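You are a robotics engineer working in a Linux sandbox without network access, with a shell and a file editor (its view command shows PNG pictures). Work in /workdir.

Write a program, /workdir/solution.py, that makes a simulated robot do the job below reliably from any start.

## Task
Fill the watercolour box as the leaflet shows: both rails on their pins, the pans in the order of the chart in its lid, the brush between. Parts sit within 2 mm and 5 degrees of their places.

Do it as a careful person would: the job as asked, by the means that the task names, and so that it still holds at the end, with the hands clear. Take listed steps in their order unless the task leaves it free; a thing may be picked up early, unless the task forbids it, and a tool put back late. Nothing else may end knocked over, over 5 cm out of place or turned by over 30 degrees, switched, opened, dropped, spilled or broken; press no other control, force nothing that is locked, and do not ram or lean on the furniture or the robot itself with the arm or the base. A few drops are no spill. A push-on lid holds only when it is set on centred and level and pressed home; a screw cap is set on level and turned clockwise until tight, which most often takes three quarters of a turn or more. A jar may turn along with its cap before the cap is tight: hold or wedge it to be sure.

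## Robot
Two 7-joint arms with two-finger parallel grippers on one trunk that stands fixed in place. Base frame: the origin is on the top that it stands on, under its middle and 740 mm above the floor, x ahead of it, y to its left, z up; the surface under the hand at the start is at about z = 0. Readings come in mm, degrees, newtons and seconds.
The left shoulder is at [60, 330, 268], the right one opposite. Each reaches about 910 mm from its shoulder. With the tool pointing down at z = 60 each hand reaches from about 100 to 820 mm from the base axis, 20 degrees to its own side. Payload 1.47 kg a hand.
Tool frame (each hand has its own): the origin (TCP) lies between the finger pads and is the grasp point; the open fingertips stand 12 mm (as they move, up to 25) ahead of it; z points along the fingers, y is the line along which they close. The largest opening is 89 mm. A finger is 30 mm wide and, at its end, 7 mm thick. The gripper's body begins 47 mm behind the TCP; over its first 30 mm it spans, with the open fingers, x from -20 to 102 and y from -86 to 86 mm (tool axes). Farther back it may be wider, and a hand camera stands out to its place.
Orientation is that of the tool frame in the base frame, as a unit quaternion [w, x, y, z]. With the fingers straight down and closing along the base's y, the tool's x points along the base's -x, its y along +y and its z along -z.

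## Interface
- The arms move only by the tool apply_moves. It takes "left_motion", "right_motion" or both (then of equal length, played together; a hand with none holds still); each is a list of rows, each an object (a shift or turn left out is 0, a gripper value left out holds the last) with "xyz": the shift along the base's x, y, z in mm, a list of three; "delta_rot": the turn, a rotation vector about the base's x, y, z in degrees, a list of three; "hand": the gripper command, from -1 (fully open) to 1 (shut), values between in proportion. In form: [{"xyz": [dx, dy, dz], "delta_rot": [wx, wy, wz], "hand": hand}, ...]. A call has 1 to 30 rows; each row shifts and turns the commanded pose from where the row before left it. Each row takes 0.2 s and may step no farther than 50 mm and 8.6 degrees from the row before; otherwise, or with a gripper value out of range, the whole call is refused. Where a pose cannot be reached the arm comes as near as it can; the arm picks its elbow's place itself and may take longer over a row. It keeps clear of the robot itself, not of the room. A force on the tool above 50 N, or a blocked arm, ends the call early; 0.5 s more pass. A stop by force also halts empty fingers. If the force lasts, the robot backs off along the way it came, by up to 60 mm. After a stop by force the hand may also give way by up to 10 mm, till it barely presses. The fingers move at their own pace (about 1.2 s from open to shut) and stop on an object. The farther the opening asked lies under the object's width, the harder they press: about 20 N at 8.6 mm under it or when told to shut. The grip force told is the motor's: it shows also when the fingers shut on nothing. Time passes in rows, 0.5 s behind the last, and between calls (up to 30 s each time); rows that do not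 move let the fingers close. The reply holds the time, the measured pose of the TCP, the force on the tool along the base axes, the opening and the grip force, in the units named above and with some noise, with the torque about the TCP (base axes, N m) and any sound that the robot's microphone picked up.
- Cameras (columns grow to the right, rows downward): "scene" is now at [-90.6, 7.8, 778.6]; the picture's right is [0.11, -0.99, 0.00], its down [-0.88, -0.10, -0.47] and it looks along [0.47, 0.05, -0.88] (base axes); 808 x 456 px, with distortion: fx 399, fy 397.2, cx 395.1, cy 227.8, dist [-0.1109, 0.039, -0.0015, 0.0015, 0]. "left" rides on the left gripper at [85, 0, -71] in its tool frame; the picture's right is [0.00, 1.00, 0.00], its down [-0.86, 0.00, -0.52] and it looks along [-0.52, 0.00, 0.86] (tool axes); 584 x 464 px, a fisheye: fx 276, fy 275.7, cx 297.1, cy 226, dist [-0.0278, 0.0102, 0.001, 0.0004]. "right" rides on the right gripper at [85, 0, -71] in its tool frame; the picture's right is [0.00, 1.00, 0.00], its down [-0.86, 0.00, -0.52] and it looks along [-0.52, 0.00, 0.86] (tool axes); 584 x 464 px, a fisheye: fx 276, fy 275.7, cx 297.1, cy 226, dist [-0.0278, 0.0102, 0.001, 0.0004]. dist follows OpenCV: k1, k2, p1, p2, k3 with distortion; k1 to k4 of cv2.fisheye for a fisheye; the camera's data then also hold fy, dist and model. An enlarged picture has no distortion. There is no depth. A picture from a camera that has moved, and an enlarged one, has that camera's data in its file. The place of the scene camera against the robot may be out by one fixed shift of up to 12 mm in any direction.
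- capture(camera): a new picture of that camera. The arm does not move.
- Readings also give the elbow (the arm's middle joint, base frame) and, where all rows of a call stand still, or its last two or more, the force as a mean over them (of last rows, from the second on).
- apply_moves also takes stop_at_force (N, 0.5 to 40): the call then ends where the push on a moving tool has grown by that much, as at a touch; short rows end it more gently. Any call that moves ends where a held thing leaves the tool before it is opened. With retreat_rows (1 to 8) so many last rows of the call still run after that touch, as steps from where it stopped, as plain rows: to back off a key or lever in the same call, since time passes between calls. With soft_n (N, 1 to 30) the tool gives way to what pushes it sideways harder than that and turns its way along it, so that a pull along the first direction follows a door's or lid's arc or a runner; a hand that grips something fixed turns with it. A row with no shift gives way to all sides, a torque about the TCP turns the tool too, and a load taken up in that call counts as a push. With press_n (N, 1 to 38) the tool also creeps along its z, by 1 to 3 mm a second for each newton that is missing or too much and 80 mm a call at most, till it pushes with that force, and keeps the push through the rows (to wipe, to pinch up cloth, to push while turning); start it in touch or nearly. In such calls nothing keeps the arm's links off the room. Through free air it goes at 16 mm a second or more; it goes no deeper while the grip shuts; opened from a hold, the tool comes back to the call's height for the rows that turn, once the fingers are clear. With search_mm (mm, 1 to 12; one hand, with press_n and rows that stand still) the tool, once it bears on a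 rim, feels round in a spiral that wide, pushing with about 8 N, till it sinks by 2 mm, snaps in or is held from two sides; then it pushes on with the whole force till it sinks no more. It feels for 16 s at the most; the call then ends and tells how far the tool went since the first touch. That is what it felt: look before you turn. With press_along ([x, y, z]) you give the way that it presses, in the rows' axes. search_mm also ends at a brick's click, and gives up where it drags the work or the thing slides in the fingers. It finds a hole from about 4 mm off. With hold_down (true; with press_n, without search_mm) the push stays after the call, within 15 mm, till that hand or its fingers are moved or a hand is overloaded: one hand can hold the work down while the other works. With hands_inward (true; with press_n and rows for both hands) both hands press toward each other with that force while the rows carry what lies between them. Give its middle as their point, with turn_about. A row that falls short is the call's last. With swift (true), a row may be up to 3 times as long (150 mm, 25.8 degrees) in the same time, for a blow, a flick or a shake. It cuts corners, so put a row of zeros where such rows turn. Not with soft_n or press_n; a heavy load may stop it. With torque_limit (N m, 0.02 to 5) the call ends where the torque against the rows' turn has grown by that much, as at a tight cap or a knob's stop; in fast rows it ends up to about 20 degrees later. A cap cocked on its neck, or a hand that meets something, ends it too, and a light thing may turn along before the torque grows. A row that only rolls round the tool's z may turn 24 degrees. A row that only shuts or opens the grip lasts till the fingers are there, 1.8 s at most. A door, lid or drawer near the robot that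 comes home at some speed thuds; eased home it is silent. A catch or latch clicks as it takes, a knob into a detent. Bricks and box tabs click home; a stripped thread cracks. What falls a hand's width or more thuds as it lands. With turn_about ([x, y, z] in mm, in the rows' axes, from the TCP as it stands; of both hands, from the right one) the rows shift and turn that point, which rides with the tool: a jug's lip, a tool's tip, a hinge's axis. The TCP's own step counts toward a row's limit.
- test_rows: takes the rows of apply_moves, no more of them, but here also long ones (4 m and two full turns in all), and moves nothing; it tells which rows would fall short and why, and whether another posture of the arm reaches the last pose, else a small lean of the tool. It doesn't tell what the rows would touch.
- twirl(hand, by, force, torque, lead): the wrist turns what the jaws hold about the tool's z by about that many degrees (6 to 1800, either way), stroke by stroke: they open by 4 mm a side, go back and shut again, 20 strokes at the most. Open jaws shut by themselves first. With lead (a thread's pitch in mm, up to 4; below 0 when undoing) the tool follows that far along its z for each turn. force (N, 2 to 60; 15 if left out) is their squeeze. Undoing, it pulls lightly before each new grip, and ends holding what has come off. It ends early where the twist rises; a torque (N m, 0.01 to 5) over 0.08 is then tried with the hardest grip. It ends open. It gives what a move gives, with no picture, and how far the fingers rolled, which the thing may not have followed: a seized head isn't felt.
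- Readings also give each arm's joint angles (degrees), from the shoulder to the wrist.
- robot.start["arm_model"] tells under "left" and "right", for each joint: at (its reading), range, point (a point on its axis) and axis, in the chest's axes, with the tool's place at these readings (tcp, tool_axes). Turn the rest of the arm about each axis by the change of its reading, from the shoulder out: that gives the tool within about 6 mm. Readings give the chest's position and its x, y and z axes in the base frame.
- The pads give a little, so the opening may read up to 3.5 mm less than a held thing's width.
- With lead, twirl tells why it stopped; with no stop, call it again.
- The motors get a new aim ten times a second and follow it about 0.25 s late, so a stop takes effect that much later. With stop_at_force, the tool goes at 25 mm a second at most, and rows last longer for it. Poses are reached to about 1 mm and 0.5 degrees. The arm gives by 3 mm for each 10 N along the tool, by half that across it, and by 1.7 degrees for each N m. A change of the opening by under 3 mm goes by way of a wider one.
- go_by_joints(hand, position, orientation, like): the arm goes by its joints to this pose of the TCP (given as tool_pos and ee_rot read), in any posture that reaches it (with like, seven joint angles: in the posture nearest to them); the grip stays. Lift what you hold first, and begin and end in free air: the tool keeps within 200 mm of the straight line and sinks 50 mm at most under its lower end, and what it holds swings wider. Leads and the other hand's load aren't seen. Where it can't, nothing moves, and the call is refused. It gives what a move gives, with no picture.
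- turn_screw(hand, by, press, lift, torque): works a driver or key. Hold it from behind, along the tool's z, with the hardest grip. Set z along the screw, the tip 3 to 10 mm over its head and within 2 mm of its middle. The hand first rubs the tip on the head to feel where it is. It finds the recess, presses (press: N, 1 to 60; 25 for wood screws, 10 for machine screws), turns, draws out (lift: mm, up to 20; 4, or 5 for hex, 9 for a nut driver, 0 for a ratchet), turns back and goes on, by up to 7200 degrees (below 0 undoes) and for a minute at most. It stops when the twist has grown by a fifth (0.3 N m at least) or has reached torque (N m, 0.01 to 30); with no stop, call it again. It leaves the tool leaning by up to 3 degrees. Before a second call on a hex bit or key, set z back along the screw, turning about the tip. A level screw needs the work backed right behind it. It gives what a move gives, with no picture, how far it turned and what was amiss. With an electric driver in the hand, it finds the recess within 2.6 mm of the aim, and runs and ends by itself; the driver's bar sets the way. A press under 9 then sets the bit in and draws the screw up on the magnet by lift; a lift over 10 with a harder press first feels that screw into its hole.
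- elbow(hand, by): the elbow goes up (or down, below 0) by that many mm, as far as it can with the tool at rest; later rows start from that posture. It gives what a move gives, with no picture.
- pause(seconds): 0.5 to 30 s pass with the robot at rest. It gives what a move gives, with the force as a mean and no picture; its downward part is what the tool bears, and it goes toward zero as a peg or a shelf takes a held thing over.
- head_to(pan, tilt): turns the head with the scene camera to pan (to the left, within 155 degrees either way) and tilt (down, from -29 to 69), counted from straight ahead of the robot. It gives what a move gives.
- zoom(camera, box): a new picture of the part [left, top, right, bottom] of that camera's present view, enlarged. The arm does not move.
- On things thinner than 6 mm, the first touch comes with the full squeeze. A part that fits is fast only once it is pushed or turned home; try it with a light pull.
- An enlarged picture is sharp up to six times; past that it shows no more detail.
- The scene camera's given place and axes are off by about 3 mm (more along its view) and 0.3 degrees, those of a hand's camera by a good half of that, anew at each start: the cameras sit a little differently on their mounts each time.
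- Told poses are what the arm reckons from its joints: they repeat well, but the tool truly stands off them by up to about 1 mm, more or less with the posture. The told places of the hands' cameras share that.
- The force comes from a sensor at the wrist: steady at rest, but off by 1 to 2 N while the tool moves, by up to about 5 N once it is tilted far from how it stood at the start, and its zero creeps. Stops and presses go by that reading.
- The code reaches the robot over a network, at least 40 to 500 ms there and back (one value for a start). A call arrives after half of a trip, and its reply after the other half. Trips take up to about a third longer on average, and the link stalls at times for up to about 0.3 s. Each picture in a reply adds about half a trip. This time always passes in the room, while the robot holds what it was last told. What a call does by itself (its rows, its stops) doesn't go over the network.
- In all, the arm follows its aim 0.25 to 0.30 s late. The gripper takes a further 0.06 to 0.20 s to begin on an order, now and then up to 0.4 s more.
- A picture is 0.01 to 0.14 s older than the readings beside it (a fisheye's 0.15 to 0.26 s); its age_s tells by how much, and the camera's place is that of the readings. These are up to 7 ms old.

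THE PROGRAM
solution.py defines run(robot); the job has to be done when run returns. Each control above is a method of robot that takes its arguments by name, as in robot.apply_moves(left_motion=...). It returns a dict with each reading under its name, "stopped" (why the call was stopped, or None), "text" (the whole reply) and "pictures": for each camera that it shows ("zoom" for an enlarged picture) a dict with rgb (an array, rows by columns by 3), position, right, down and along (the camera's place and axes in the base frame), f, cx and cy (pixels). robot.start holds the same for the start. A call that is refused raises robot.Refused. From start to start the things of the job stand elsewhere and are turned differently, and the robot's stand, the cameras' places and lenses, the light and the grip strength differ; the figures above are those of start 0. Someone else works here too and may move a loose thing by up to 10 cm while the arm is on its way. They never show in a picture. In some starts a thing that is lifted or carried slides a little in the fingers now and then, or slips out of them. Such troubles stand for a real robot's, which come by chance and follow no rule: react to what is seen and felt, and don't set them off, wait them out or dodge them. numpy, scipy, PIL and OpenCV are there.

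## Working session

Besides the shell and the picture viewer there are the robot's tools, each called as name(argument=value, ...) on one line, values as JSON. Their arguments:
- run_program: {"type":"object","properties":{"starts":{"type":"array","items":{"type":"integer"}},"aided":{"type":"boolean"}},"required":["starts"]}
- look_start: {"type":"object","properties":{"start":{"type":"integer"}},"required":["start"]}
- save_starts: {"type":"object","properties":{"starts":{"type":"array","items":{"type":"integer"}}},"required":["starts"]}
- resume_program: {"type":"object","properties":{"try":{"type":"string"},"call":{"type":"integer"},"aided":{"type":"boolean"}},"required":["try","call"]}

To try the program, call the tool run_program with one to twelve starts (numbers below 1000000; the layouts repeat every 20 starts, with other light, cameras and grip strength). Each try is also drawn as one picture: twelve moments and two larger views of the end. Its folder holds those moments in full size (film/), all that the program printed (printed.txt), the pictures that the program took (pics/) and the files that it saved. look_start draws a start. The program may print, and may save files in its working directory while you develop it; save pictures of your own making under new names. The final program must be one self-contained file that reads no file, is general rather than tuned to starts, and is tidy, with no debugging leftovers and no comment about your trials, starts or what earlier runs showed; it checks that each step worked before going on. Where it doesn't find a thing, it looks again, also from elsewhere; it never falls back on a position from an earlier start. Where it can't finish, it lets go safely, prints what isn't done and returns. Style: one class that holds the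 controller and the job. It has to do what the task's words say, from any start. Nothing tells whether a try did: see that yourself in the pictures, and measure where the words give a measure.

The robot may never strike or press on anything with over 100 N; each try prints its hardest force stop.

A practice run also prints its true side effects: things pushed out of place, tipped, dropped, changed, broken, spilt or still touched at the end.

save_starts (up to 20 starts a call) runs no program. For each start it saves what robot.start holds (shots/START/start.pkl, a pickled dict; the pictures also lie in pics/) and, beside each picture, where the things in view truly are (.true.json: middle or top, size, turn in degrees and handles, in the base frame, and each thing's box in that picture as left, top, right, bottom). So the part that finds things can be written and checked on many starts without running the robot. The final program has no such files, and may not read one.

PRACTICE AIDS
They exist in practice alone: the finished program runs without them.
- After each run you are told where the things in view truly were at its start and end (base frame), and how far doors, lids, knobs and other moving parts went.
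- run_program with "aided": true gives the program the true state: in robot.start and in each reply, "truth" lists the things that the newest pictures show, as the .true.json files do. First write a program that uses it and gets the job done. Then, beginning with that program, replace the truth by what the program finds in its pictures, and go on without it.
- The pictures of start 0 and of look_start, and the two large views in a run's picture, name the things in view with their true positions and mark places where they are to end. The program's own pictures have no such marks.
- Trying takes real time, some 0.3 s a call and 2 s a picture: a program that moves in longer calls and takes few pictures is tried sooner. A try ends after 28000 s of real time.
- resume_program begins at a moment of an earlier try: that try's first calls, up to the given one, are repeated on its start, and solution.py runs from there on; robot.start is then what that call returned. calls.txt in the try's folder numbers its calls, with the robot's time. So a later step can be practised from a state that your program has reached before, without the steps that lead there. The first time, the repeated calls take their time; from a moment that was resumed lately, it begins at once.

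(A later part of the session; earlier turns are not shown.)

```bash
cd /workdir; cat src/e_find.py
```

```text
    # ---------------------------------------------------------------- taking pictures

    def zoom(self, camera, box):
        """An enlarged picture of a box of pixels, and the pose of its camera as told."""
        height, width = self.robot.start["pictures"][camera]["rgb"].shape[:2]
        box = np.clip(np.round(box), (0, 0, 40, 40), (width - 40, height - 40, width, height)).astype(int)
        picture = self.robot.zoom(camera=camera, box=box.tolist())["pictures"]["zoom"]
        told = pose(picture["position"])
        told[:3, :3] = Rotation.from_matrix(np.transpose([picture[k] for k in ("right", "down", "along")])).as_matrix()
        return picture, told

    def overlook(self):
        """The head camera's view of the table, with the level pose and the span that it covers."""
        lens = self.head
        q = (corners(*TABLE) - lens["position"]) @ np.transpose([lens[k] for k in ("right", "down", "along")])
        matrix = np.array([[lens["f"], 0, lens["cx"]], [0, lens["fy"], lens["cy"]], [0, 0, 1]])
        u = cv2.projectPoints(q, NONE, NONE, matrix, np.array(lens["dist"]))[0][:, 0]
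        picture, told = self.zoom("scene", np.r_[u.min(0), u.max(0)])
        view = self.view_of(picture, pose(self.shift) @ told)
        view.plane, view.span = TABLE[0], TABLE[2][:2]
        return view

    def look(self, hand, points):
        """A hand camera's view of points of the room, with the fingers and the seated pans as blocks."""
        q = apply(inv(hand.T @ hand.mount), points)
        q = np.clip(q[:, :2] / np.maximum(q[:, 2:], 1), -0.9, (0.9, 0.55))
        q = np.array([q.min(0), q.max(0)])
        lens = hand.lens
        angle = np.arctan(norm(q, axis=1, keepdims=True))
        u = unit(q) * angle * (1 + lens["dist"][0] * angle ** 2) * lens["f"] + (lens["cx"], lens["cy"])
        picture, told = self.zoom(hand.name, u.ravel())
        tool = hand.T.copy()
        tool[:3, :3] = told[:3, :3] @ MOUNT[:3, :3].T
        view = self.view_of(picture, tool @ hand.mount)
        view.tool, half, tip = tool, hand.opening / 2, fingertip(hand.opening)
        view.blocks = [(tool, (-20, -90, -80), (30, 90, -47))] + self.seated(PAN)
        for side in (pose(), pose(yaw=180)):
            view.blocks += [(tool @ side, (-16.5, half, -20), (16.5, half + 7.5, tip)),
                            (tool @ side, (-16.5, half, -20), (16.5, half + 13, tip - 12)),
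                            (tool @ side, (-16.5, half, -60), (16.5, half + 40, tip - 35))]
        return view

    def lookouts(self):
        """The hands' views of the table from above, for what the head does not see."""
        for hand in self.hands:
            for x, y in ((330, 230), (330, 20), (170, 60)):
                self.move(hand, pose((x, hand.side * y, 260), -90) @ DOWN)
                below = pose(apply(hand.T, (-90, 0, 260)))
                view = self.look(hand, corners(below, (-300, -300, 0), (300, 300, 0)))
                view.plane, view.span = below, (230, 230)
                yield view
            self.park()

    def study(self, kind, spot):
        """Three close views of a part's surroundings, from above and two sides; none if out of reach."""
        scale, options = 1 if kind is PAN else 1.6, []
        for hand, yaw in product(self.hands, range(0, 360, 30)):
            route = [pose((*spot[:2, 3], 0), yaw) @ pose(85 * EX + scale * np.array(at)) @ DOWN
                     for at in ((-15, 0, TRAVEL), (-15, 0, 90), (-90, 70, 90), (-90, -70, 90))]
            whim = min(3 * self.idle, 15) * np.cos(np.radians(yaw + 137.5 * self.idle))
            options.append((self.strain(hand, route, self.outline(40)) + whim, hand, route))
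        for cost, hand, route in sorted(options, key=lambda option: option[0])[:6]:
            if cost < 100 and self.reaches(hand, route):
                self.grip(hand, 40)
                self.move(hand, route[0])
                views = []
                for T in route[1:]:
                    self.move(hand, T)
                    views.append(self.look(hand, corners(*block(kind, flat(spot, 8), 24 * scale ** 2))))
                if self.over_box(spot):
                    self.move(hand, raised(self.box @ DOWN, 80))
                    self.sight_box(hand)
                self.park()
                return views
        return []

    def seated(self, *kinds):
        """The parts of some kinds that sit in the box, as blocks."""
        return [block(step.kind, self.box @ step.place) for step in STEPS
                if step.name in self.done and any(step.kind is kind for kind in kinds)]

    @staticmethod
    def carried(hand):
        return [block(hand.load.kind, hand.T @ hand.load.grasp)] if hand.load else []

    def over_box(self, T):
        return gap([flat(T, 10)[:3, 3]], [block(BOX, self.box)]) < 0

    def calibrate(self, hand):
        """Measures where a hand's camera sits: across its view by the fingers, along it by the box."""
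        self.grip(hand, 40)
        self.move(hand, raised(self.box @ DOWN, TRAVEL))
        self.move(hand, raised(self.box @ DOWN, 80))
        half, tip = hand.opening / 2, fingertip(hand.opening)
        fingers = SimpleNamespace(channel="white", bleed=0, edges=np.vstack([
            piece for s in (-1, 1) for piece in (
                edge((15.9, s * (half + 7), tip - 18), (15.9, s * (half + 7), tip - 6), s * EY, 2),
                edge((15, s * (half + 2.5), tip - 1), (15, s * (half + 5.5), tip - 1), EZ, 1),
                edge((9, s * half, tip - 0.96), (-9, s * half, tip - 0.96), EZ, 3),
                edge((-14.6, s * half, tip - 8), (-14.6, s * half, tip - 24), -EX, 2.7))]))
        view = self.look(hand, corners(hand.T, (-16, -half - 10, tip - 25), (16, half + 10, tip + 3)))
        seen = self.fit([altered(view, blocks=[])], fingers, view.tool, (2, 2, 3, 0.05, 0.05, 0.15), 4)
        if seen.share < 0.6:
            raise RuntimeError("the fingers do not show clearly")
        hand.mount = pose(-between(view.tool, seen.T)[:3]) @ MOUNT
        view = self.sight_box(hand)
        seen = self.fit([view], BOX, self.box, (3, 3, 5, 0.1, 0.1, 2), 2.5)
        if seen.share < 0.7:
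            raise RuntimeError("the box does not show clearly")
        hand.mount = pose(seen.T[2, 3] * np.array([-0.94, 0, 1])) @ hand.mount
        hand.calibrated = True

    # ---------------------------------------------------------------- finding things

    def find_box(self, view):
        """Takes the box's pose, and at first the chart's colours, from a view of the table that shows them."""
        seen = max((self.fit([view], BOX, T, (5, 5, 10, 0.3, 0.3, 3), 4)
                    for T in self.search(view, BOX, view.plane, view.span, 180, 3)), key=lambda seen: seen.count)
        if seen.share < 0.65 or seen.count < 100:
            return False
        view.T = raised(view.T, -seen.T[2, 3])
        self.box = flat(seen.T)
        if self.chart is None:
            self.chart = np.array([self.colour(view, self.box @ pose(at)) for at in SWATCHES])
        return True

    def survey(self):
        """Finds the box, with the head or else with the hands. Returns the head's view."""
        self.park()
        view = self.overlook()
        if not any(map(self.find_box, chain([view], self.lookouts()))):
            raise RuntimeError("the box is not in sight")
        self.park()
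        view.box = self.box
        self.first = self.first or view
        return view

    def is_brush(self, view, T):
        """Whether the colours along a pose are those of the red handle, the ferrule and the hair."""
        x, y = np.meshgrid(np.r_[-96, 54, 75, -76:40:8], np.arange(-3, 4))
        red = self.sample(view, view.red, apply(T, np.dstack([x, y, 0 * x + 4.5])))[0].max(0)
        handle = np.percentile(red[3:], 20)
        return handle > 20 and max(red[:2]) < 0.5 * handle and red[2] > 0.2 * handle

    def find_loose(self, view, kind):
        """The poses of a kind's level parts that a view shows outside their places, the surest first."""
        if kind is BRUSH:
            return [T for T in self.search(view, kind, raised(view.plane, 12), view.span, 180, 12)
                    if self.is_brush(view, T)]
        taken = [T for T, _, _ in self.seated(kind)]
        if kind is PAN:
            fits = [self.fit([view], kind, T, (3, 3, 0.3, 0.3, 0.3, 4), 2)
                    for T in self.search(view, kind, view.plane, view.span, 90, 120)]
            fits = sorted((seen for seen in fits if seen.contrast > 40), key=lambda seen: -seen.contrast)
            taken += [self.box @ pose(at) for at in SWATCHES]
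        else:
            fits = sorted((self.fit([view], kind, T, (3, 3, 4, 0.3, 0.3, 4), 2)
                           for T in self.search(view, kind, view.plane, view.span, 90, 8)),
                          key=lambda seen: -seen.count)
        poses = []
        for seen in fits:
            if (all(apart(seen.T, T) > kind.spacing for T in taken + poses)
                    and seen.count > 0.85 * len(kind.edges) and gap([seen.T[:3, 3]], [LEAFLET]) > -3):
                poses.append(flat(seen.T))
        return poses

    def unlikeness(self, view, T):
        """How far the paint of a pan is from each colour of the chart."""
        off = self.colour(view, T @ pose(13 * EZ)) - self.chart
        return norm(off - 0.5 * off.mean(1, keepdims=True), axis=1)

    def pan_shown(self, view, step):
        """The swatch that is most like the pan in a step's place, or None if a view shows no pan there."""
        place = self.box @ step.place
        seen = self.fit([view], PAN, place, (2, 2, 0.3, 0.3, 0.3, 3), 2)
        return self.unlikeness(view, seen.T).argmin() if seen.share > 0.7 and apart(seen.T, place) < 3 else None

    def take_stock(self, view, step):
        """Notes the parts that lie on the table in a view. Returns the poses of all that fit a step."""
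        for kind in (RAIL, PAN, BRUSH):
            steps = [other for other in STEPS if other.kind is kind and other.name not in self.done]
            poses = self.find_loose(view, kind)[:len(steps) + 3 * (kind is PAN)] if steps else []
            self.loose += [(kind, T) for T in poses if not self.over_box(T)]
            if kind is step.kind:
                wanted, swatches = poses, [other.swatch for other in steps if kind is PAN]
        if step.kind is not PAN:
            return wanted
        costs = np.reshape([self.unlikeness(view, T) for T in wanted], (-1, 12))[:, swatches]
        return [wanted[i] for i, j in zip(*linear_sum_assignment(np.minimum(costs, 0.5)))
                if swatches[j] == step.swatch and costs[i, j] < 0.4]

    def changes(self, view, earlier):
        """Where the head's view shows something that an earlier one did not, even if the box has moved."""
        x, y = np.meshgrid(*[np.arange(-span, span, 1.5) for span in view.span])
        grid = apply(view.plane, np.dstack([x, y, 0 * x + 16]))
        now, inside = self.sample(view, view.rgb / view.grey, grid)
        then = earlier.rgb / earlier.grey
        detail, as_table, as_box = (gaussian_filter(np.abs(now - other).max(2), 5) for other in (
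            gaussian_filter(now, (8, 8, 0)), self.sample(view, then, grid)[0],
            self.sample(earlier, then, apply(earlier.box @ inv(view.box), grid))[0]))
        news = inside * np.minimum(as_table, as_box)
        return [pose(at) for at in grid[(news == maximum_filter(news, 15)) & (news > 0.12) & (detail > 0.08)]]

    def search_leaning(self, view, kind, spot):
        """The best matches of a rail or the brush that lies near a spot, at any height and slant."""
        roughs = (self.search(view, kind, flat(spot, 10), (22, 22), 24, 2)
                  + self.search(view, kind, flat(spot, 10), (60, 60), 24, 4))
        return [T for rough, z, pitch, roll in product(roughs, (-8, 0, 8), (-6, 0, 6), (-22, 0, 22))
                if kind is RAIL or roll == 0
                for T in self.search(view, kind, rough @ pose(z * EZ, 0, pitch, roll), (9, 9), 0, 1)]

    def examine(self, kind, spot, known):
        """The pose of a part that lies anyhow near a spot and is none of the known blocks, or None."""
        views = self.study(kind, spot)
        if not views:
            return None
        if kind is PAN:
            kind, guesses = FALLEN, self.search_fallen(views, spot, known)
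        else:
            guesses = self.search_leaning(views[0], kind, spot)
        spread = (3, 3, 3, 0.01 if kind is BRUSH else 8, 8, 8)
        fits = sorted((self.fit(views, kind, T, spread, 2.5) for T in guesses), key=lambda seen: -seen.merit)
        poses = [seen.T for seen in fits if lowest(kind, seen.T) > -2
                 and gap([corners(*block(kind, seen.T)).mean(0)], known) > 1]
        fits = sorted((self.reconcile(views, kind, T, spread) for T in poses[:10]), key=lambda seen: -seen.merit)
        return next((seen.T for seen in fits if seen.share > 0.68 and seen.count > 0.7 * len(kind.edges)), None)

    def find_stray(self, step, view, wanted):
        """Looks closely wherever a part that went astray may lie. Returns its pose, or None."""
        known = self.seated(step.kind)
        if step.kind is PAN:
            known += [block(PAN, T) for kind, T in self.loose if kind is PAN and not any(T is W for W in wanted)]
            spots = wanted + self.changes(view, self.before or view) + [
                T for T in self.changes(view, self.first) if not self.over_box(T)]
            spots.sort(key=lambda T: apart(T, self.focus))
        else:
            spots = sorted(wanted, key=lambda T: apart(T, self.focus))
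            spots.insert(sum(apart(T, self.focus) < 100 for T in spots), self.focus)
        spots = [T for k, T in enumerate(spots) if all(apart(T, other) > 15 for other in spots[:k])]
        return next((T for T in (self.examine(step.kind, spot, known) for spot in spots[:5]) if T is not None), None)

    def locate(self, step, view, wary):
        """The kind and the poses of what could be taken up for a step."""
        self.loose = []
        wanted = self.take_stock(view, step)
        parts = [T for T in wanted if not self.over_box(T)]
        if wary or not parts or len(parts) < len(wanted):
            stray = self.find_stray(step, view, wanted)
            if stray is not None and step.kind is not PAN:
                return step.kind, [stray]
            if stray is not None and not any(np.abs(between(T, stray)[:3]).max() < 3 and stray[2, 2] > 0.99
                                             for T in parts):
                return FALLEN, [stray]
        else:
            self.before = view
        others = ([T for T in self.take_stock(other, step) if not self.over_box(T)] for other in self.lookouts())
        parts = next(filter(None, chain([parts], others)), None)
        self.park()
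        if not parts:
            raise RuntimeError(f"{step.name} is not in sight")
        return step.kind, parts

    def match(self, view, kind, guess, span, turn=12):
        """The pose of a thing that lies within span and turn of a guess, and is tilted like it."""
        if kind is FALLEN:
            starts = [pose((x, y, 0)) @ guess for x, y in product((-1.5, 0, 1.5), repeat=2)]
            spread = np.r_[3 - 2.7 * np.abs(guess[2, :3]), 0.5, 0.5, 0.5]
        else:
            starts = [guess] + self.search(view, kind, guess, (span, span), turn, 3)
            spread = (3, 3, 1, 0.2, 0.2, 3)
        seen = max((self.fit([view], kind, T, spread, 2.5) for T in starts), key=lambda seen: seen.count)
        if seen.share < 0.55 or seen.count < 18:
            raise RuntimeError("a thing is no longer where it was seen")
        return guess @ twist(between(guess, seen.T) * (1, 1, 1, 0, 0, 1))

    def sight_box(self, hand):
        """Measures the box from above it. Returns the view."""
        view = self.look(hand, corners(self.box, (-105, -75, 4), (105, 130, 4)))
        cover = view.blocks + self.carried(hand)
        try:
            box = flat(self.match(altered(view, blocks=cover + self.seated(RAIL)), BOX, self.box, 22))
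        except RuntimeError:
            box = flat(self.match(altered(view, blocks=cover), BOX, self.box, 120, 45))
        if apart(box, self.box) < 18:
            self.shift = self.shift + (box - self.box)[:3, 3]
        self.box = box
        return view

    def sight_pocket(self, hand, step):
        """Measures a pan's pocket, as its rail has play on the pins. Returns its pose and the view."""
        place, rail = self.box @ step.place, STEPS[step.row].place
        view = self.look(hand, np.vstack([corners(place, (-30, -24, 5), (18, 24, 5)), corners(*self.carried(hand)[0])]))
        seen = self.fit([altered(view, blocks=view.blocks + self.carried(hand))],
                        RAIL, self.box @ rail, (1.5, 1.5, 0.2, 0.2, 0.2, 0.5), 2)
        place = seen.T @ inv(rail) @ step.place
        return flat(place, place[2, 3]) if seen.share > 0.55 else None, view
```

```bash
cd /workdir; cat src/f_job.py src/g_run.py src/z_dev.py
```

```text
    # ---------------------------------------------------------------- choosing a grip

    @staticmethod
    def hold(width, offset, height, lean=0):
        """A grip across y, with the middle of the fingers' ends at an offset along x and a height."""
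        return pose((offset, 0, height), pitch=lean) @ pose(fingertip(width) * EZ) @ DOWN

    @staticmethod
    def outline(opening):
        """Points on the fingers, their links, the gripper's body and the camera, in the tool's frame."""
        half, tip = opening / 2, fingertip(opening)
        return np.array([(x, s * (half + out), tip - back) for s in (-1, 1) for x in np.linspace(-15.5, 15.5, 9)
                         for out, back in ((0, 0), (3.5, 0), (7, 0), (7, 6), (12.5, 12), (20, 30), (40, 70))]
                        + [(102, y, -61) for y in (-25, 0, 25)])

    def risk(self, tools, width, play, obstacles):
        """For each of some tool poses, the cost of how near the fingers come to things, open or shut."""
        points = np.vstack([self.outline(width), self.outline(width + play)])
        room = gap(np.array([apply(T, points) for T in tools]), obstacles)
        return 100 * np.exp(-room / 1.5) + 30 * np.exp(-room / 6)

    def obstacles(self, kind, part):
        """The blocks that the fingers must clear at a part, with a floor for whatever it lies on."""
        blocks = [block(other, T) for other, T in self.loose if other.low != kind.low or apart(T, part) > kind.spacing]
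        blocks += self.seated(RAIL, PAN, BRUSH) + [(self.box, *fitting) for fitting in FITTINGS] + self.blocked
        return ([other for other in blocks if gap([part[:3, 3]], [other]) < 130]
                + [(raised(TABLE[0], max(0, lowest(kind, part) - 3)), *TABLE[1:])])

    def free_spot(self, kind, T):
        """A part's pose, moved to a bare spot of the table nearby that both hands reach."""
        blocks = [block(*other) for other in self.loose] + [block(BOX, self.box)]
        cover = apply(T, list(product(*np.linspace(kind.low, kind.high, 7).T[:2], [0]))) - T[:3, 3]
        spots = [np.array([x, y, 5]) for x in range(150, 440, 20) for y in range(-200, 260, 20)
                 if all(260 < norm((x, y) - hand.shoulder) < 640 for hand in self.hands)]
        spot = max(spots, key=lambda at: min(gap(at + cover * (1, 1, 0), blocks), 45) - 0.03 * norm(at - T[:3, 3]))
        return pose((*(spot - T[:3, 3])[:2], -lowest(kind, T))) @ T

    def direct(self, step, kind, part):
        """The ways to take a part straight to its place."""
        width, obstacles = 2 * kind.high[1], self.obstacles(kind, part)
        for flip, yaw, play in product(range(0, 360, kind.period), (0, 180), (kind.play, kind.slack)):
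            turned, grip = part @ pose(yaw=flip), pose(step.offset * EX, yaw) @ self.hold(width, 0, kind.tips)
            cost = yaw / 30 + 20 * (play < kind.play) + self.risk([turned @ grip], width, play, obstacles)[0]
            yield dict(part=turned, goal=self.box @ step.place, grip=grip, width=width, play=play, cost=cost, final=True)

    def best_grip(self, kind, part, laid, goal, lean, obstacles):
        """The cost, grip and play that suit a lean of the tool best, or None if no such grip is firm.

        laid is the part's pose in a level frame in which the fingers close along y.
        """
        length, width, height = np.ptp(corners(*block(kind, laid)), axis=0)
        section = list(product(np.arange(0.5 - length / 2, length / 2), [0], np.arange(0.5, height)))
        at = np.array(list(product(np.linspace(-1, 1, 15) * min(length / 2 + 12, 45), np.arange(1, height + 8, 1.5))))
        holds = np.array([self.hold(width, *place, lean) for place in at])
        q = np.array([apply(inv(T), section) for T in holds])
        area = np.sum((np.abs(q[..., 0]) < 14) & (q[..., 2] < fingertip(width) - 1.2), 1)
        firm = area > kind.area
        if not firm.any():
            return None
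        grips = inv(laid) @ holds[firm]
        costs = ((1500 + 200 * self.idle) / np.minimum(area[firm], 150) + np.abs(at[firm, 0]) / 6
                 + self.risk(goal @ grips, width, kind.slack, [(pose(), *TABLE[1:])]) / 2)
        plays = (kind.play, kind.slack)
        costs = np.array([costs + 20 * (play < kind.play) + self.risk(part @ grips, width, play, obstacles)
                          for play in plays])
        j, k = np.unravel_index(costs.argmin(), costs.shape)
        return costs[j, k], grips[k], plays[j]

    def detours(self, step, kind, part):
        """The ways to take a part to a free spot.

        A pan that has fallen is tipped toward upright on the way, or else laid with its paint away
        from the robot, where the wrist has room to tip it. A rail may be held by two of its pockets.
        """
        obstacles = self.obstacles(kind, part)
        spot = self.free_spot(step.kind, pose(part[:3, 3], yaw_of(self.box) + 25 * self.idle * (step.kind is PAN)))
        ways = []
        for turn, (lean, tip) in product(QUARTER_TURNS, LEANS):
            points = corners(*block(kind, turn))
            length, width, height = np.ptp(points, axis=0)
            laid = pose(height / 2 * EZ - points.mean(0)) @ turn
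            upright = (pose(pitch=90 * np.sign(tip)) @ laid)[2, 2]
            if (part @ inv(laid))[2, 2] < 0.6 or width > 45 or tip and (upright < laid[2, 2] + 0.5 or length > 25):
                continue
            goal = pose(pitch=tip) @ laid
            goal = raised(goal, -lowest(kind, goal))
            best = self.best_grip(kind, part, laid, goal, lean, obstacles)
            if best:
                ways.append((best[0] + abs(lean) / 3 + 120 * (1 - upright), *best[1:], width, goal))
        if kind is RAIL:
            for grip in (pose(yaw=yaw) @ self.hold(POCKET_GRIP, 0, 4) for yaw in (90, -90)):
                ways.append((120 + self.risk([part @ grip], POCKET_GRIP, 12, obstacles)[0], grip, 12, POCKET_GRIP, pose()))
        for (cost, grip, play, width, goal), spin in product(ways, range(0, 360, 90 if step.kind is PAN else 180)):
            goal = spot @ pose(yaw=spin) @ goal
            yield dict(part=part, goal=goal, grip=grip, width=width, play=play, final=False,
                       cost=cost + 60 - 25 * goal[0, 2])

    @staticmethod
    def route(plan):
        """The tool's poses from above a part to where it is to go. By an arm's foot, it lifts backward."""
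        taken = plan.part @ plan.grip
        above, lift = taken @ pose(-55 * EZ), plan.kind.carry - lowest(plan.kind, plan.part)
        way = taken[:3, 2] / taken[2, 2] if norm(np.abs(taken[:2, 3]) - np.abs(plan.hand.shoulder)) < 200 else EZ
        return [raised(above, TRAVEL - above[2, 3]), above, taken, pose(lift * way) @ taken,
                aloft(plan.kind, plan.goal) @ plan.grip, plan.goal @ plan.grip]

    def choose(self, step, kind, parts, limit):
        """The best plan that an arm can follow: into the box if that costs under a limit, else any."""
        plans = []
        for ways, limit in ((self.direct, limit), (self.detours, 700))[kind is FALLEN:]:
            for hand, way in product(self.hands, [way for part in parts for way in ways(step, kind, part)]):
                plan = SimpleNamespace(hand=hand, kind=kind, **way)
                route = self.route(plan)
                points = np.vstack([self.outline(plan.width + plan.play), corners(*block(kind, inv(plan.grip)))])
                plan.cost += (self.strain(hand, route[:3] + self.arc(hand, route[3], route[4], 4) + route[5:], points)
                              + abs(wrap(yaw_of(route[3]) - yaw_of(route[4]))) / 20
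                              + 40 * sum(other is hand and norm(between(T, route[2])) < 20 for other, T in self.tried))
                plans.append(plan)
            plans.sort(key=lambda plan: -plan.cost)
            while plans and plans[-1].cost < limit:
                plan = plans.pop()
                if self.reaches(plan.hand, self.route(plan)):
                    return plan
        raise RuntimeError(f"no hand reaches {step.name}")

    # ---------------------------------------------------------------- handling a part

    def pick(self, plan):
        """Measures a part from close by, grips it and lifts it."""
        hand, kind, part, route = plan.hand, plan.kind, plan.part, self.route(plan)
        self.focus = part
        self.tried.append((hand, route[2]))
        self.move(hand, route[0])
        self.grip(hand, plan.width + plan.play)
        for distance, span, turn in ((55, 14, 12), (25, 4, 0)):
            self.move(hand, part @ plan.grip @ pose(-distance * EZ))
            part = self.match(self.look(hand, corners(*block(kind, part, span + 4))), kind, part, span, turn)
        if abs(part[2, 3] - plan.part[2, 3]) > 2.5:
            raise RuntimeError("the part does not lie as it seemed to")
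        if self.descend(hand, part @ plan.grip, (20, 15, 10, 6, 3, 1, 0)) > 1.2:
            half, tip = hand.opening / 2, fingertip(hand.opening)
            self.blocked += [(hand.T @ pose(yaw=yaw), (-15, half + 1, tip), (15, half + 7, tip + 12)) for yaw in (0, 180)]
            self.move(hand, hand.aim @ pose(-28 * EZ), step=10)
            raise RuntimeError("the fingers met something on the way down")
        grasp = inv(plan.grip @ pose(between(part @ plan.grip, hand.T)[:3] * (1, 0, 1)))
        self.grip(hand, plan.width - 8.5)
        hand.load = SimpleNamespace(kind=kind, width=plan.width, grasp=grasp, first=grasp)
        self.check_hold(hand)
        self.blocked = []
        self.move(hand, pose((route[3] - route[2])[:3, 3]) @ hand.aim, step=15)

    def carry(self, hand, T, step=25):
        """Brings the hand's load over a pose, at carrying height."""
        self.move(hand, aloft(hand.load.kind, T) @ inv(hand.load.grasp), step)

    def let_go(self, hand):
        """Opens the fingers a little and draws them back."""
        load, hand.load = hand.load, None
        self.grip(hand, load.width + load.kind.slack)
        self.move(hand, hand.aim @ pose(-28 * EZ), step=10)

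    def set_down(self, hand, T):
        """Sets the hand's load down at a pose on the table."""
        self.carry(hand, T)
        self.descend(hand, T @ inv(hand.load.grasp), (24, 18, 14, 11, 8, 6, 4, 2, 0.5))
        self.let_go(hand)

    def check_grasp(self, hand, view):
        """Measures how the load sits in the fingers and takes up a slide. Returns the grasp to aim with."""
        load = hand.load
        seen = self.fit([view], load.kind, view.tool @ load.grasp, (4, 0.3, 4, 0.3, 8, 0.3), 4)
        if seen.share < 0.6:
            raise RuntimeError("the part does not show clearly in the fingers")
        slide = between(view.tool @ load.grasp, seen.T) * (1, 0, 1, 0, 1, 0)
        load.grasp = load.grasp @ twist(slide * (np.abs(slide) > 1))
        if (np.abs(between(load.first, load.grasp)[::2]) > (2.5, 4, 6)).any():
            raise RuntimeError("the part has slid too far in the fingers")
        if load.kind is not PAN:
            return load.grasp
        seen = self.fit([view], PAN, view.tool @ load.grasp, (3, 0.3, 0.1, 0.2, 0.2, 0.3), 2)
        return load.grasp @ pose(between(view.tool @ load.grasp, seen.T)[0] * EX)

    def hover(self, hand, step):
        """Measures a step's place and the load from above. Returns the place and the grasp."""
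        for _ in range(4):
            self.carry(hand, self.box @ pose((-step.offset, *step.place[1:3, 3])))
            before = self.box
            view = self.sight_box(hand)
            place = self.box @ step.place
            if np.abs(between(before, self.box)).max() > 15:
                continue
            if step.kind is PAN:
                self.carry(hand, place @ pose((-16 * np.sign(hand.load.grasp[0, 0]), 0, 0)))
                place, view = self.sight_pocket(hand, step)
            if place is not None:
                return place, self.check_grasp(hand, view)
        self.focus = self.box @ step.place
        raise RuntimeError(f"the place of {step.name} cannot be made out")

    def insert(self, hand, step):
        """Lowers the hand's load into its place and lets go. Returns that place."""
        for miss in ((0, 0), (0, 0), (1.2, 0), (-1.2, 0), (0, 1.2), (0, -1.2)):
            place, grasp = self.hover(hand, step)
            aim = place @ pose((*miss, 0))
            self.move(hand, aloft(step.kind, aim) @ inv(grasp), step=15)
            if self.descend(hand, aim @ inv(grasp), step.kind.heights) < step.kind.heights[-1] + 1.8:
                self.let_go(hand)
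                return place
            self.move(hand, aloft(step.kind, aim) @ inv(grasp), step=15)
        raise RuntimeError(f"{step.name} does not go in")

    @staticmethod
    def lies_at(kind, T, place):
        """Whether a part's pose is that of a place."""
        return any(apart(T, place) < kind.tolerance and norm(between(place, turned)[3:]) < 4
                   and np.abs(corners(*block(kind, turned)) - corners(*block(kind, place)))[:, 2].max() < 2
                   for turned in (T @ pose(yaw=flip) for flip in range(0, 360, kind.period)))

    def sits(self, hand, step, place):
        """Whether the hand's camera shows the part that it has let go in its place."""
        if step.kind is PAN:
            view = self.look(hand, corners(*block(PAN, place, 8)))
        else:
            view = self.sight_box(hand)
            place = self.box @ step.place
        tilt = 0.3 if step.kind is BRUSH else 3
        seen = self.fit([view], step.kind, place, (2, 2, 0.2, tilt, tilt, 3), 2.5)
        return seen.share > 0.6 and self.lies_at(step.kind, seen.T, place)

    def recover(self):
        """Sets down what a hand still holds: on a free spot, or else right below it."""
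        focus = self.focus
        for hand, way in product(self.hands, ("aside", "below", "here")):
            if hand.load:
                kind, T = hand.load.kind, hand.T @ hand.load.grasp
                try:
                    if way == "here":
                        self.let_go(hand)
                    else:
                        self.carry(hand, T, step=15)
                        self.set_down(hand, self.free_spot(kind, T) if way == "aside" else raised(T, -lowest(kind, T)))
                except self.troubles as trouble:
                    print(f"While setting down: {trouble}")
        self.focus = focus

    # ---------------------------------------------------------------- the job

    def review(self, view):
        """Opens again the step of each pan or empty rail that the head's view does not show in its place."""
        for step in [step for step in STEPS if step.name in self.done - self.examined and step.kind is not BRUSH]:
            if step.kind is PAN:
                shown = self.pan_shown(view, step) == step.swatch
            else:
                shown = (any(other.kind is PAN and other.row == step.row and other.name in self.done for other in STEPS)
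                         or self.fit([view], RAIL, self.box @ step.place, (2, 2, 0.3, 0.3, 0.3, 2), 2).share > 0.6)
            if not shown:
                print(f"{step.name} does not show in its place")
                self.done.remove(step.name)
                self.focus = self.box @ step.place

    def attempt(self, last):
        """Looks at the table and does the next thing, given how the last try ended. Returns how this one did."""
        view = self.survey()
        for hand in self.hands:
            if not hand.calibrated:
                self.calibrate(hand)
                return "ready"
        if last == "placed":
            self.review(view)
        step = next((step for step in STEPS if step.name not in self.done), None)
        if step is None:
            return "finished"
        kind, parts = self.locate(step, view, wary=last == "trouble")
        if (self.lies_at(step.kind, parts[0], self.box @ step.place)
                and (kind is not FALLEN or self.pan_shown(view, step) in (None, step.swatch))):
            self.examined.add(step.name)
        else:
            plan = self.choose(step, kind, parts, 700 if last == "moved" else 100)
            self.pick(plan)
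            if not plan.final:
                self.set_down(plan.hand, plan.goal)
                return "moved"
            if not self.sits(plan.hand, step, self.insert(plan.hand, step)):
                raise RuntimeError(f"{step.name} does not sit in its place")
        self.done.add(step.name)
        return "placed"

    def work(self):
        """Does the steps in their order, and gives up after twenty tries that bring it no further."""
        self.robot.head_to(pan=0, tilt=62)
        self.head = self.robot.capture(camera="scene")["pictures"]["scene"]
        last, most = "ready", 0
        while last != "finished" and self.idle < 20:
            try:
                last = self.attempt(last)
            except self.troubles as trouble:
                print(f"Trouble: {trouble}")
                last = "trouble"
                self.recover()
            self.idle += 1
            if len(self.done) > most:
                most, self.idle, self.tried = len(self.done), 0, []
        try:
            self.park()
        except self.troubles as trouble:
            print(f"The arms are not parked: {trouble}")
        missing = [step.name for step in STEPS if step.name not in self.done]
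        print("Not done: " + ", ".join(missing) if missing else "The box is filled.")


def run(robot):
    BoxFiller(robot).work()


import resource, pickle, time, traceback
np.set_printoptions(precision=2, suppress=True, linewidth=200)
LOG = open('log.txt', 'w')
def log(*a): print(*a, file=LOG, flush=True)
def brief(T): return np.r_[T[:3, 3], yaw_of(T)]
def tilt(T): return round(float(np.degrees(np.arccos(np.clip(T[2, 2], -1, 1)))), 1)
NAMES = {id(BOX): 'box', id(RAIL): 'rail', id(PAN): 'pan', id(BRUSH): 'brush', id(FALLEN): 'fallen'}
class Counting:
    verbose = False
    def __init__(s, robot):
        s.r = robot; s.n = 0; s.start = robot.start; s.Refused = robot.Refused; s.last = None
        s.resumed = not all(k in s.start.get('pictures', {}) for k in ('left', 'right', 'scene')) or s.start.get('time_s', 9) > 1
        if s.resumed:
            s.start = dict(robot.pause(seconds=0.5))
            s.start['pictures'] = {k: robot.capture(camera=k)['pictures'][k] for k in ('left', 'right', 'scene')}
    def __getattr__(s, k):
        f = getattr(s.r, k)
        def g(**kw):
            s.n += 1; o = f(**kw); s.last = o
            if k == 'apply_moves' and 'short' in o['text']: log('   SHORT', s.n, [(o[h + '_tool_pos'], o[h + '_joint angles']) for h in ('left', 'right') if h + '_motion' in kw], [l for l in o['text'].split('\n') if 'short' in l])
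            if s.verbose and k in ('apply_moves', 'go_by_joints', 'elbow'): log('      c', s.n, k, [(o[h + '_tool_pos'], o[h + '_joint angles'], len(kw.get(h + '_motion', []))) for h in ('left', 'right') if h + '_motion' in kw or kw.get('hand') == h])
            if k == 'test_rows' and 'every row' not in o['text']: log('   unreach', o['text'][o['text'].find('(row'):][:70])
            if o.get('stopped'): log('   STOPPED', s.n, o['stopped'][:90])
            return o
        return g
class Dev(BoxFiller):
    nview = 0; quiet = 0
    def hush(self, f, *a, **k):
        self.quiet += 1
        try: return f(*a, **k)
        finally: self.quiet -= 1
    def view_of(self, picture, place):
        v = BoxFiller.view_of(picture, place); v.n = self.nview; self.nview += 1; v.call = self.robot.n
        self.views.append(v)
        for old in self.views[:-8]:
            if old is not self.first and old is not self.before : old.rgb = old.white = old.red = None
        return v
    def save(self):
        pickle.dump([dict(call=v.call, T=v.T, f=v.f, centre=v.centre, blocks=v.blocks, **{k: getattr(v, k, None) for k in ('tool', 'box', 'plane', 'span')}) for v in self.views], open('views.pkl', 'wb'))
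    def fit(self, views, kind, guess, spread, reach):
        f = super().fit(views, kind, guess, spread, reach); self.fits.append(f)
        if not self.quiet: log(f'     fit v{[v.n for v in views]}', NAMES.get(id(kind), 'fingers'), brief(f.T), 'd', between(guess, f.T), f'share {f.share:.2f} n {f.count} c {f.contrast:.0f}')
        return f
    def match(self, view, kind, guess, *a, **k):
        self.fits = []
        try: T = self.hush(super().match, view, kind, guess, *a, **k)
        except RuntimeError: log(f'     match v{view.n}', NAMES[id(kind)], 'FAILED', brief(guess), [(round(float(f.share), 2), f.count) for f in self.fits]); raise
        f = max(self.fits, key=lambda f: f.count)
        log(f'     match v{view.n}', NAMES[id(kind)], brief(T), 'd', between(guess, f.T), f'share {f.share:.2f} n {f.count}'); return T
    def find_box(self, view):
        self.fits = []; r = self.hush(super().find_box, view); f = max(self.fits, key=lambda f: f.count)
        log(f'   box v{view.n}', r, brief(f.T), f'share {f.share:.2f} n {f.count}', 'shift', self.shift[:2]); return r
    def find_loose(self, view, kind):
        r = self.hush(super().find_loose, view, kind)
        log('   loose', NAMES[id(kind)], len(r), [tuple(int(x) for x in brief(T)[[0, 1, 3]]) for T in r] if len(r) < 4 else ''); return r
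    def pan_shown(self, view, step):
        self.fits = []; r = self.hush(super().pan_shown, view, step); f = self.fits[0]; u = self.unlikeness(view, f.T)
        self.shown.append((f.share, apart(f.T, self.box @ step.place), np.delete(u, step.swatch).min() - u[step.swatch])); return r
    def review(self, view):
        self.shown = []; self.hush(super().review, view)
        if self.shown: S = np.array(self.shown); log(f'   review share {S[:, 0].min():.2f} off {S[:, 1].max():.2f} colour margin {S[:, 2].min():.2f}')
    def changes(self, view, earlier):
        r = super().changes(view, earlier); log(f'   changes v{view.n} v{earlier.n}', [tuple(int(x) for x in T[:2, 3]) for T in r][:12]); return r
    def study(self, kind, spot):
        q, self.quiet = self.quiet, 0
        try: r = super().study(kind, spot)
        finally: self.quiet = q
        self.fits = []; self.studied = [v.n for v in r]; return r
    def examine(self, kind, spot, known):
        T = self.hush(super().examine, kind, spot, known); F = sorted(self.fits[-37::4], key=lambda f: -f.count * f.share)[:3]
        log('   examine', brief(spot), 'views', self.studied, '->', None if T is None else (brief(T), tilt(T)), [(round(float(f.share), 2), f.count) for f in F])
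        if T is not None: self.found.append((self.studied, NAMES[id(kind)], T)); pickle.dump(self.found, open('found.pkl', 'wb'))
        return T
    def choose(self, step, *a):
        t = time.time(); p = super().choose(step, *a)
        log('   plan', step.name, p.hand.name, 'final' if p.final else 'RELOCATE', f'cost {p.cost:.0f} w {p.width:.0f}+{p.play} {time.time() - t:.0f}s u{getattr(self, "unreach", 0)}', brief(p.part), 'tilt', tilt(p.part), 'grip', self.polar(p.hand, p.part @ p.grip).round(), 'goal', brief(p.goal).round(), tilt(p.goal), self.polar(p.hand, p.goal @ p.grip).round()); return p
    def reaches(self, hand, route):
        r = super().reaches(hand, route)
        if not r: self.unreach = getattr(self, 'unreach', 0) + 1
        return r
    def descend(self, hand, goal, heights):
        self.forces = []; h = super().descend(hand, goal, heights); F = self.forces
        log(f'    descend c{self.robot.n} left {h:.2f}', between(goal, hand.T), 'F', np.array([norm(f - F[0]) if f is not None else -1 for f in F[1:]]).round(1) if F[0] is not None else None); return h
    forces = []
    def move(self, *a, **k):
        f = super().move(*a, **k); self.forces = self.forces[-12:] + [f]; return f
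    def grip(self, hand, w):
        super().grip(hand, w); log(f'    grip {w:.1f} -> {hand.opening}')
    def sits(self, hand, *a):
        r = super().sits(hand, *a); log('   sits', r); return r
    def attempt(self, last):
        log(f'== done {len(self.done)} last {last} call {self.robot.n} t {time.time() - self.t0:.0f}'); self.fits = []; self.shown = []
        try: return super().attempt(last)
        except Exception as e:
            log('  TROUBLE', self.robot.n, e)
            if not isinstance(e, RuntimeError): log(traceback.format_exc())
            raise
def start(robot, cls=None):
    d = (cls or Dev)(Counting(robot)); d.views = []; d.found = []; d.fits = []; d.t0 = time.time(); return d
def go(d):
    try: d.work()
    except Exception: print(traceback.format_exc()[-900:])
    finally: d.save(); print('calls', d.robot.n, 'real', round(time.time() - d.t0), 'done', len(d.done), 'MB', resource.getrusage(0).ru_maxrss // 1024, 'cpu', round(time.process_time()))
def run(robot): go(start(robot))
```

```bash
cd /workdir; cat off.py ov.py sv.py lg.sh te.py te2.py; cat src/x_drop.py src/x_res.py; ls runs | tail -30
```

```text
import pickle,glob,re,sys
exec(open('/workdir/final.py').read())
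from sv import load,rgb
np.set_printoptions(precision=2,suppress=True,linewidth=190)
s=BoxFiller.__new__(BoxFiller)
def mk(d):
    v=s.view_of(dict(rgb=rgb(d),f=d['f'],cx=d['centre'][0],cy=d['centre'][1]),d['T']); v.blocks=d['blocks']; v.tool=d['tool']; v.box=d.get('box'); v.plane=TABLE[0] if d.get('plane') is None else d['plane']; v.span=d.get('span') or TABLE[2][:2]; return v
def brief(T): return np.r_[T[:3,3],yaw_of(T)]
def logged(run,pat):
    out=[]
    for l in open(sorted(glob.glob(f'/workdir/runs/{run}*'))[0]+'/log.txt'):
        m=re.search(pat+r' \[([^\]]*)\]',l)
        if m: a=[float(x) for x in m.group(2).split()]; out.append((int(m.group(1)),pose(a[:3],a[3])))
    return out
s.chart=None; s.done=set(); s.loose=[]; s.blocked=[]; s.idle=0; s.tried=[]
from off import *
from mont import mont
def overlay(v,kind,T,reach=.6):
    im=v.rgb.astype(np.uint8).copy(); rows=s.measure(v,kind,T,reach)
    q=apply(inv(v.T),rows[:,:3]); u=q[:,:2]/q[:,2:]*v.f+v.centre
    for p,r in zip(u,rows): cv2.circle(im,tuple(int(x) for x in p),2,(0,255,0) if r[7]>0 and abs(r[6])<2*np.hypot(.12,.5*r[8]) else (255,0,0) if r[7]==0 else (255,160,0),-1)
    return im
if __name__=='__main__':
    I=[]
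    V=load('033_start43'); T=pose((247.46,39.84,4.09),-82.87)
    for n in (21,23,24):
        v=mk(V[n]); f=s.fit([v],RAIL,T,(2,2,.2,1,1,2),2.5); I.append(overlay(v,RAIL,f.T)); print(f.share)
    V=load('033_start45'); T=pose((248.24,23.7,12),-88.54)
    for n in (98,100):
        v=mk(V[n]); f=s.fit([v],BRUSH,T,(2,2,.2,.3,.3,2),2.5); I.append(overlay(v,BRUSH,f.T)); print(f.share)
    I.append(rgb(V[108]))
    mont(I,3,'m0.png',.75)
"""sv.py RUN v1 v2 ... [s=scale] [n=cols]: montage of saved views"""
import sys,pickle,glob,cv2,numpy as np
from mont import mont
def load(run):
    d=sorted(glob.glob(f'/workdir/runs/{run}*'))[0]; V=pickle.load(open(d+'/views.pkl','rb'))
    F=sorted(glob.glob(d+'/pics/*_zoom.png'),key=lambda f:int(f.split('/')[-1].split('_')[0]))
    F=F[len(F)-len(V):]
    for v,f in zip(V,F): v['file']=f
    return V
def rgb(v): return cv2.imread(v['file'])[:,:,::-1].copy()
if __name__=='__main__':
    o=dict(a.split('=') for a in sys.argv[2:] if '=' in a); V=load(sys.argv[1]); I=[]
    for a in sys.argv[2:]:
        if '=' not in a:
            im=rgb(V[int(a)]); cv2.putText(im,a,(5,25),0,.9,(255,255,0),2); I.append(im)
    mont(I,int(o.get('n',min(3,len(I)))),'/workdir/m0.png',float(o.get('s',.7)))
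#!/bin/sh
# lg.sh RUN pattern nlines : compact log from first match of pattern
awk -v p="$2" '$0~p{c=1} c' runs/$1/log.txt | grep -v "loose\|box v\|  grip \|review\|changes\|match.* box .*share" | sed 's/array//g; s/  */ /g; s/\[ /[/g; s/ d \[[^]]*\]//' | cut -c1-${4:-170} | head -$3
"""te.py: examine offline on cases"""
from off import *
from multiprocessing import Pool
import time
def ex(c):
    run,n,spot,kind,extra,true=c; kind=globals()[kind]
    V=load(run); vs=[mk(V[i]) for i in range(n,n+3)]
    known=[b for b in vs[0].blocks if np.allclose(b[2],PAN.high)] if kind is PAN else []
    known=known+extra
    s.study=lambda *a: vs; R=[]
    def rec(*a):
        f=BoxFiller.reconcile(s,*a); R.append(f); return f
    s.reconcile=rec
    t=time.time(); T=s.examine(kind,spot,known); R.sort(key=lambda f:-f.merit)
    return f"{run} {n} true {true} -> "+('None' if T is None else f"{corners(*block(kind,T)).mean(0)} yaw {yaw_of(T):.0f} tilt {np.degrees(np.arccos(T[2,2])):.0f}")+f" {[(round(float(f.share),2),f.count) for f in R[:3]]} {time.time()-t:.0f}s"
def go(C):
    with Pool(2) as p:
        for l in p.imap(ex,C): print(l,flush=True)
if __name__=='__main__':
    r2=[block(RAIL,pose((297,35.5,4),-86.8))]; r13=[block(RAIL,pose((293,83,4),-90))]
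    go([('029_start9',n,pose((267.5,49.5,0)),'PAN',[],(261,42,14)) for n in (101,112,123,134,163,196)]
     +[('029_start2',22,pose((250,22.4,32),-87),'RAIL',r2,(243,22,20,-83,21)),('029_start2',29,pose((297.9,12.7,3),-86.6),'RAIL',r2,(239,21,18,-82,15)),
       ('029_start13',22,pose((248.7,94,32),-90),'RAIL',r13,(237,93,18,-94,16)),('029_start13',29,pose((294,58,3),-90),'RAIL',r13,(237,93,18,-94,16))])
from te import *
C=pickle.load(open('ts.pkl','rb'))
def ex2(c):
    global mk
    import te
    def mk2(d):
        v=mk(d); v.blocks=v.blocks+c['extra']; return v
    te.mk=mk2
    t=c['true']
    return ex((c['run'],c['n'][0],c['spot'],'PAN',[],None if t is None else (apply(t,6.5*EZ).round(1).tolist(),round(np.degrees(np.arccos(t[2,2]))))))
with Pool(2) as p:
    for l in p.imap(ex2,C): print(l,flush=True)


P_DROP = {id(RAIL): 0.6, id(PAN): 0.45, id(BRUSH): 1.0}
class Dropper(Dev):
    dropped = None
    def insert(self, hand, step):
        if step.name not in self.once:
            self.once.add(step.name)
            if self.rng.random() < P_DROP[id(step.kind)]:
                T = hand.T @ hand.load.grasp; goal = self.box @ step.place
                u = self.rng.uniform(0.55, 1.0)
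                at = pose(T[:3, 3] + u * (goal - T)[:3, 3] + np.r_[self.rng.normal(size=2) * 6, 0], yaw_of(goal) + (1 - u) * wrap(yaw_of(T) - yaw_of(goal)))
                self.carry(hand, at); log('  DROP', step.name, 'at', brief(inv(self.box) @ at).round(), 'call', self.robot.n)
                w, hand.load = hand.load.width, None; self.grip(hand, w + 3)
                raise RuntimeError('dropped on purpose')
        return super().insert(hand, step)
    def overlook(self):
        v = super().overlook(); now = {}
        for t in (self.robot.last.get('truth') or []):
            k = t['name'] + str(sum(n.startswith(t['name']) for n in now)); now[k] = np.r_[t['centre'], t['yaw'], t.get('tilt', 0)]
        ch = [f"{k[:8]} {x.astype(int)}" for k, x in now.items() if k in self.was and (np.abs(x - self.was[k]) > (2, 2, 2, 4, 4)).any()]
        if ch: log('   TRUTH', '; '.join(ch))
        self.was.update(now); return v
def run(robot):
    d = start(robot, Dropper); d.once = set(); d.was = {}; d.rng = np.random.default_rng(int(abs(robot.start['left_tool_pos'][0]) * 10)); go(d)


def run(robot):
    d = start(robot); d.done = {s.name for s in STEPS[:12]}; go(d)
029_start13
029_start14
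029_start19
029_start2
029_start4
029_start9
030_start4
031_start20
031_start21
031_start22
031_start23
031_start24
031_start25
031_start26
031_start28
031_start29
031_start33
031_start34
031_start35
032_start22
033_start41
033_start42
033_start43
033_start45
033_start46
033_start47
033_start50
033_start51
033_start53
033_start54
```

```bash
cd /workdir; for d in runs/033_*; do echo $d; grep -E "TROUBLE|examine|RELOC" $d/log.txt | cut -c1-200; done; cat runs/033_start45/printed.txt
```

```text
runs/033_start41
  TROUBLE 420 a thing is no longer where it was seen
   examine [341.  -67.5  16.   -0. ] views [74, 75, 76] -> (array([344.41, -70.65,  -0.68,  91.69]), 0.5) [(0.96, 192), (0.95, 190), (0.94, 188)]
   plan pan 11 left RELOCATE cost 143 w 20+10 13s u3 [119.78 215.62   0.    59.21] tilt 0.0 grip [255. -46.  35.  15. -30.   0.] goal [310. 220.   0.  91.] 0.0 [401. -16.  35.  17. -30.   0.]
runs/033_start42
  TROUBLE 21 the box does not show clearly
   plan pan 11 left RELOCATE cost 149 w 32+10 11s u2 [147.77 270.69   0.   -66.03] tilt 0.0 grip [227. -52.  33. -14. -30.   0.] goal [290. 200.   0. -80.] 0.0 [361. -46.  33. -34. -30.   0.]
runs/033_start43
  TROUBLE 32 a thing is no longer where it was seen
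   examine [ 436.67 -167.85    0.     71.98] views [10, 11, 12] -> (array([ 436.48, -167.44,    0.07,   71.83]), 0.2) [(0.86, 499), (0.86, 499), (0.86, 499)]
  TROUBLE 109 rail 2 does not sit in its place
   examine [249.68  39.77   0.   -82.66] views [23, 24, 25] -> (array([247.71,  40.11,   3.28, -82.91]), 1.2) [(0.69, 386), (0.69, 386), (0.65, 368)]
  TROUBLE 216 the part is not in the fingers
   examine [ 365.92 -203.21    0.    -84.95] views [43, 44, 45] -> (array([ 364.09, -205.88,    0.14,  -85.1 ]), 0.0) [(0.97, 202), (0.97, 202), (0.97, 202)]
   examine [245.   52.5  16.   -0. ] views [90, 91, 92] -> (array([245.2 ,  52.44,   7.19,  97.34]), 0.2) [(0.89, 175), (0.89, 175), (0.89, 175)]
   plan pan 11 left RELOCATE cost 131 w 20+10 12s u5 [161.88 229.33   0.    62.86] tilt 0.0 grip [234. -38.  34.  11. -20.   0.] goal [290. 200.   0.  97.] 0.0 [343. -20.  34.  27. -20.   0.]
runs/033_start45
   plan pan 2 right RELOCATE cost 95 w 32+10 6s u0 [371.85 -97.77   0.    86.66] tilt 0.0 grip [389.  37.  32.  50.  -0.   0.] goal [ 410. -200.    0.   91.] 0.0 [373.  20.  32.  71.  -0.   0.]
   plan pan 11 left RELOCATE cost 144 w 20+10 14s u3 [100.48 218.34   0.    55.93] tilt 0.0 grip [243. -51.  35.  17. -30.   0.] goal [290. 200.   0.  91.] 0.0 [387. -19.  35.  21. -30.   0.]
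  TROUBLE 620 brush does not sit in its place
   examine [247.5  24.5  12.  -88. ] views [100, 101, 102] -> None [(0.67, 77), (0.67, 77), (0.67, 77)]
  TROUBLE 655 a thing is no longer where it was seen
   examine [ 282.04 -484.13   12.66 -112.  ] views [110, 111, 112] -> None [(0.37, 39), (0.37, 39), (0.36, 38)]
   examine [247.5  24.5  12.  -88. ] views [113, 114, 115] -> (array([248.15,  24.47,  10.86, -88.54]), 0.3) [(0.8, 102), (0.8, 102), (0.8, 102)]
runs/033_start46
   plan pan 1 left RELOCATE cost 131 w 32+10 23s u8 [162.86 200.19   0.   -40.1 ] tilt 0.0 grip [251. -48.  33.   8. -20.   0.] goal [150.   0.   0.  -5.] 0.0 [381. -62.  33.  57. -20.   0.]
   plan pan 11 left RELOCATE cost 143 w 20+10 9s u10 [174.47 275.1    0.    49.64] tilt 0.0 grip [261. -33.  35.  -7. -30.   0.] goal [310. 240.   0.  85.] 0.0 [399. -15.  35.   9. -30.   0.]
runs/033_start47
   examine [248.   85.5  16.   -0. ] views [71, 72, 73] -> (array([246.19,  84.96,   6.78,  83.48]), 0.3) [(0.96, 179), (0.96, 179), (0.96, 179)]
   examine [245.  63.  16.  -0.] views [82, 83, 84] -> (array([243.28,  62.02,   6.87, -96.  ]), 0.3) [(0.91, 171), (0.91, 171), (0.91, 171)]
   plan pan 11 left RELOCATE cost 160 w 32+10 8s u1 [128.5  269.     0.   -54.98] tilt 0.0 grip [220. -49.  33.  -6. -30.   0.] goal [310. 240.   0. -72.] 0.0 [361. -36.  33. -35. -30.  -0.]
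   examine [237.5  40.5  16.   -0. ] views [96, 97, 98] -> (array([240.94,  39.23,   7.45,  83.82]), 0.1) [(0.89, 169), (0.89, 169), (0.89, 169)]
   examine [237.5  16.5  16.   -0. ] views [107, 108, 109] -> (array([238.5 ,  15.71,   7.2 ,  83.63]), 0.1) [(0.87, 164), (0.87, 164), (0.86, 163)]
runs/033_start50
   plan pan 4 left RELOCATE cost 129 w 20+10 14s u5 [173.11 210.55   0.    84.92] tilt 0.0 grip [242. -32.  34.  27. -20.   0.] goal [170.  80.   0.  92.] 0.0 [320. -51.  34.  52. -20.   0.]
  TROUBLE 459 a thing is no longer where it was seen
   examine [177.5 -63.   16.   -0. ] views [77, 78, 79] -> (array([ 179.98,  -65.03,   -0.04, -146.69]), 0.6) [(0.84, 168), (0.84, 168), (0.84, 168)]
   plan pan 11 left RELOCATE cost 143 w 20+10 9s u6 [160.87 277.43   0.   -85.15] tilt 0.0 grip [240. -10.  35.  15. -30.   0.] goal [310. 240.   0. -88.] 0.0 [395. -12.  35.  14. -30.   0.]
runs/033_start51
   plan pan 11 left RELOCATE cost 147 w 32+10 11s u2 [140.22 253.56   0.   -79.34] tilt 0.0 grip [229. -63.  33. -16. -30.  -0.] goal [290. 200.   0. -96.] 0.0 [338. -50.  33. -46. -30.   0.]
runs/033_start53
  TROUBLE 43 the part is not in the fingers
   examine [430.7 -59.2   0.   87.6] views [10, 11, 12] -> (array([425.61, -58.16,   9.3 ,  91.33]), 6.3) [(0.98, 557), (0.98, 557), (0.98, 557)]
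   plan pan 4 left RELOCATE cost 140 w 20+10 14s u5 [164.01 226.12   0.   -87.26] tilt 0.0 grip [221. -27.  34.  30. -20.   0.] goal [210. -80.   0. -90.] 0.0 [476. -59.  34.  59. -20.   0.]
  TROUBLE 539 the part is not in the fingers
   examine [147.5 139.5  16.   -0. ] views [89, 90, 91] -> (array([133.8 , 126.53,   0.24, -92.29]), 0.1) [(1.0, 222), (1.0, 222), (1.0, 222)]
runs/033_start54
   plan pan 1 left RELOCATE cost 144 w 20+10 16s u5 [175.5  260.51   0.   -58.58] tilt 0.0 grip [232.   0.  35.  31. -30.   0.] goal [150.   0.   0. -85.] 0.0 [390. -55.  35.  60. -30.   0.]
   plan pan 4 left RELOCATE cost 129 w 20+10 16s u9 [155.08 187.03   0.    86.04] tilt 0.0 grip [240. -38.  34.  35. -20.   0.] goal [150.   0.   0.  95.] 0.0 [370. -60.  34.  66. -20.   0.]
   plan pan 11 left RELOCATE cost 145 w 20+10 6s u9 [117.19 247.17   0.    50.28] tilt 0.0 grip [235. -46.  35.   7. -30.   0.] goal [310. 240.   0.   5.] 0.0 [346. -41.  35. -44. -30.   0.]
Trouble: brush does not sit in its place
Trouble: a thing is no longer where it was seen
The box is filled.
calls 684 real 1222 done 15 MB 229 cpu 117
```

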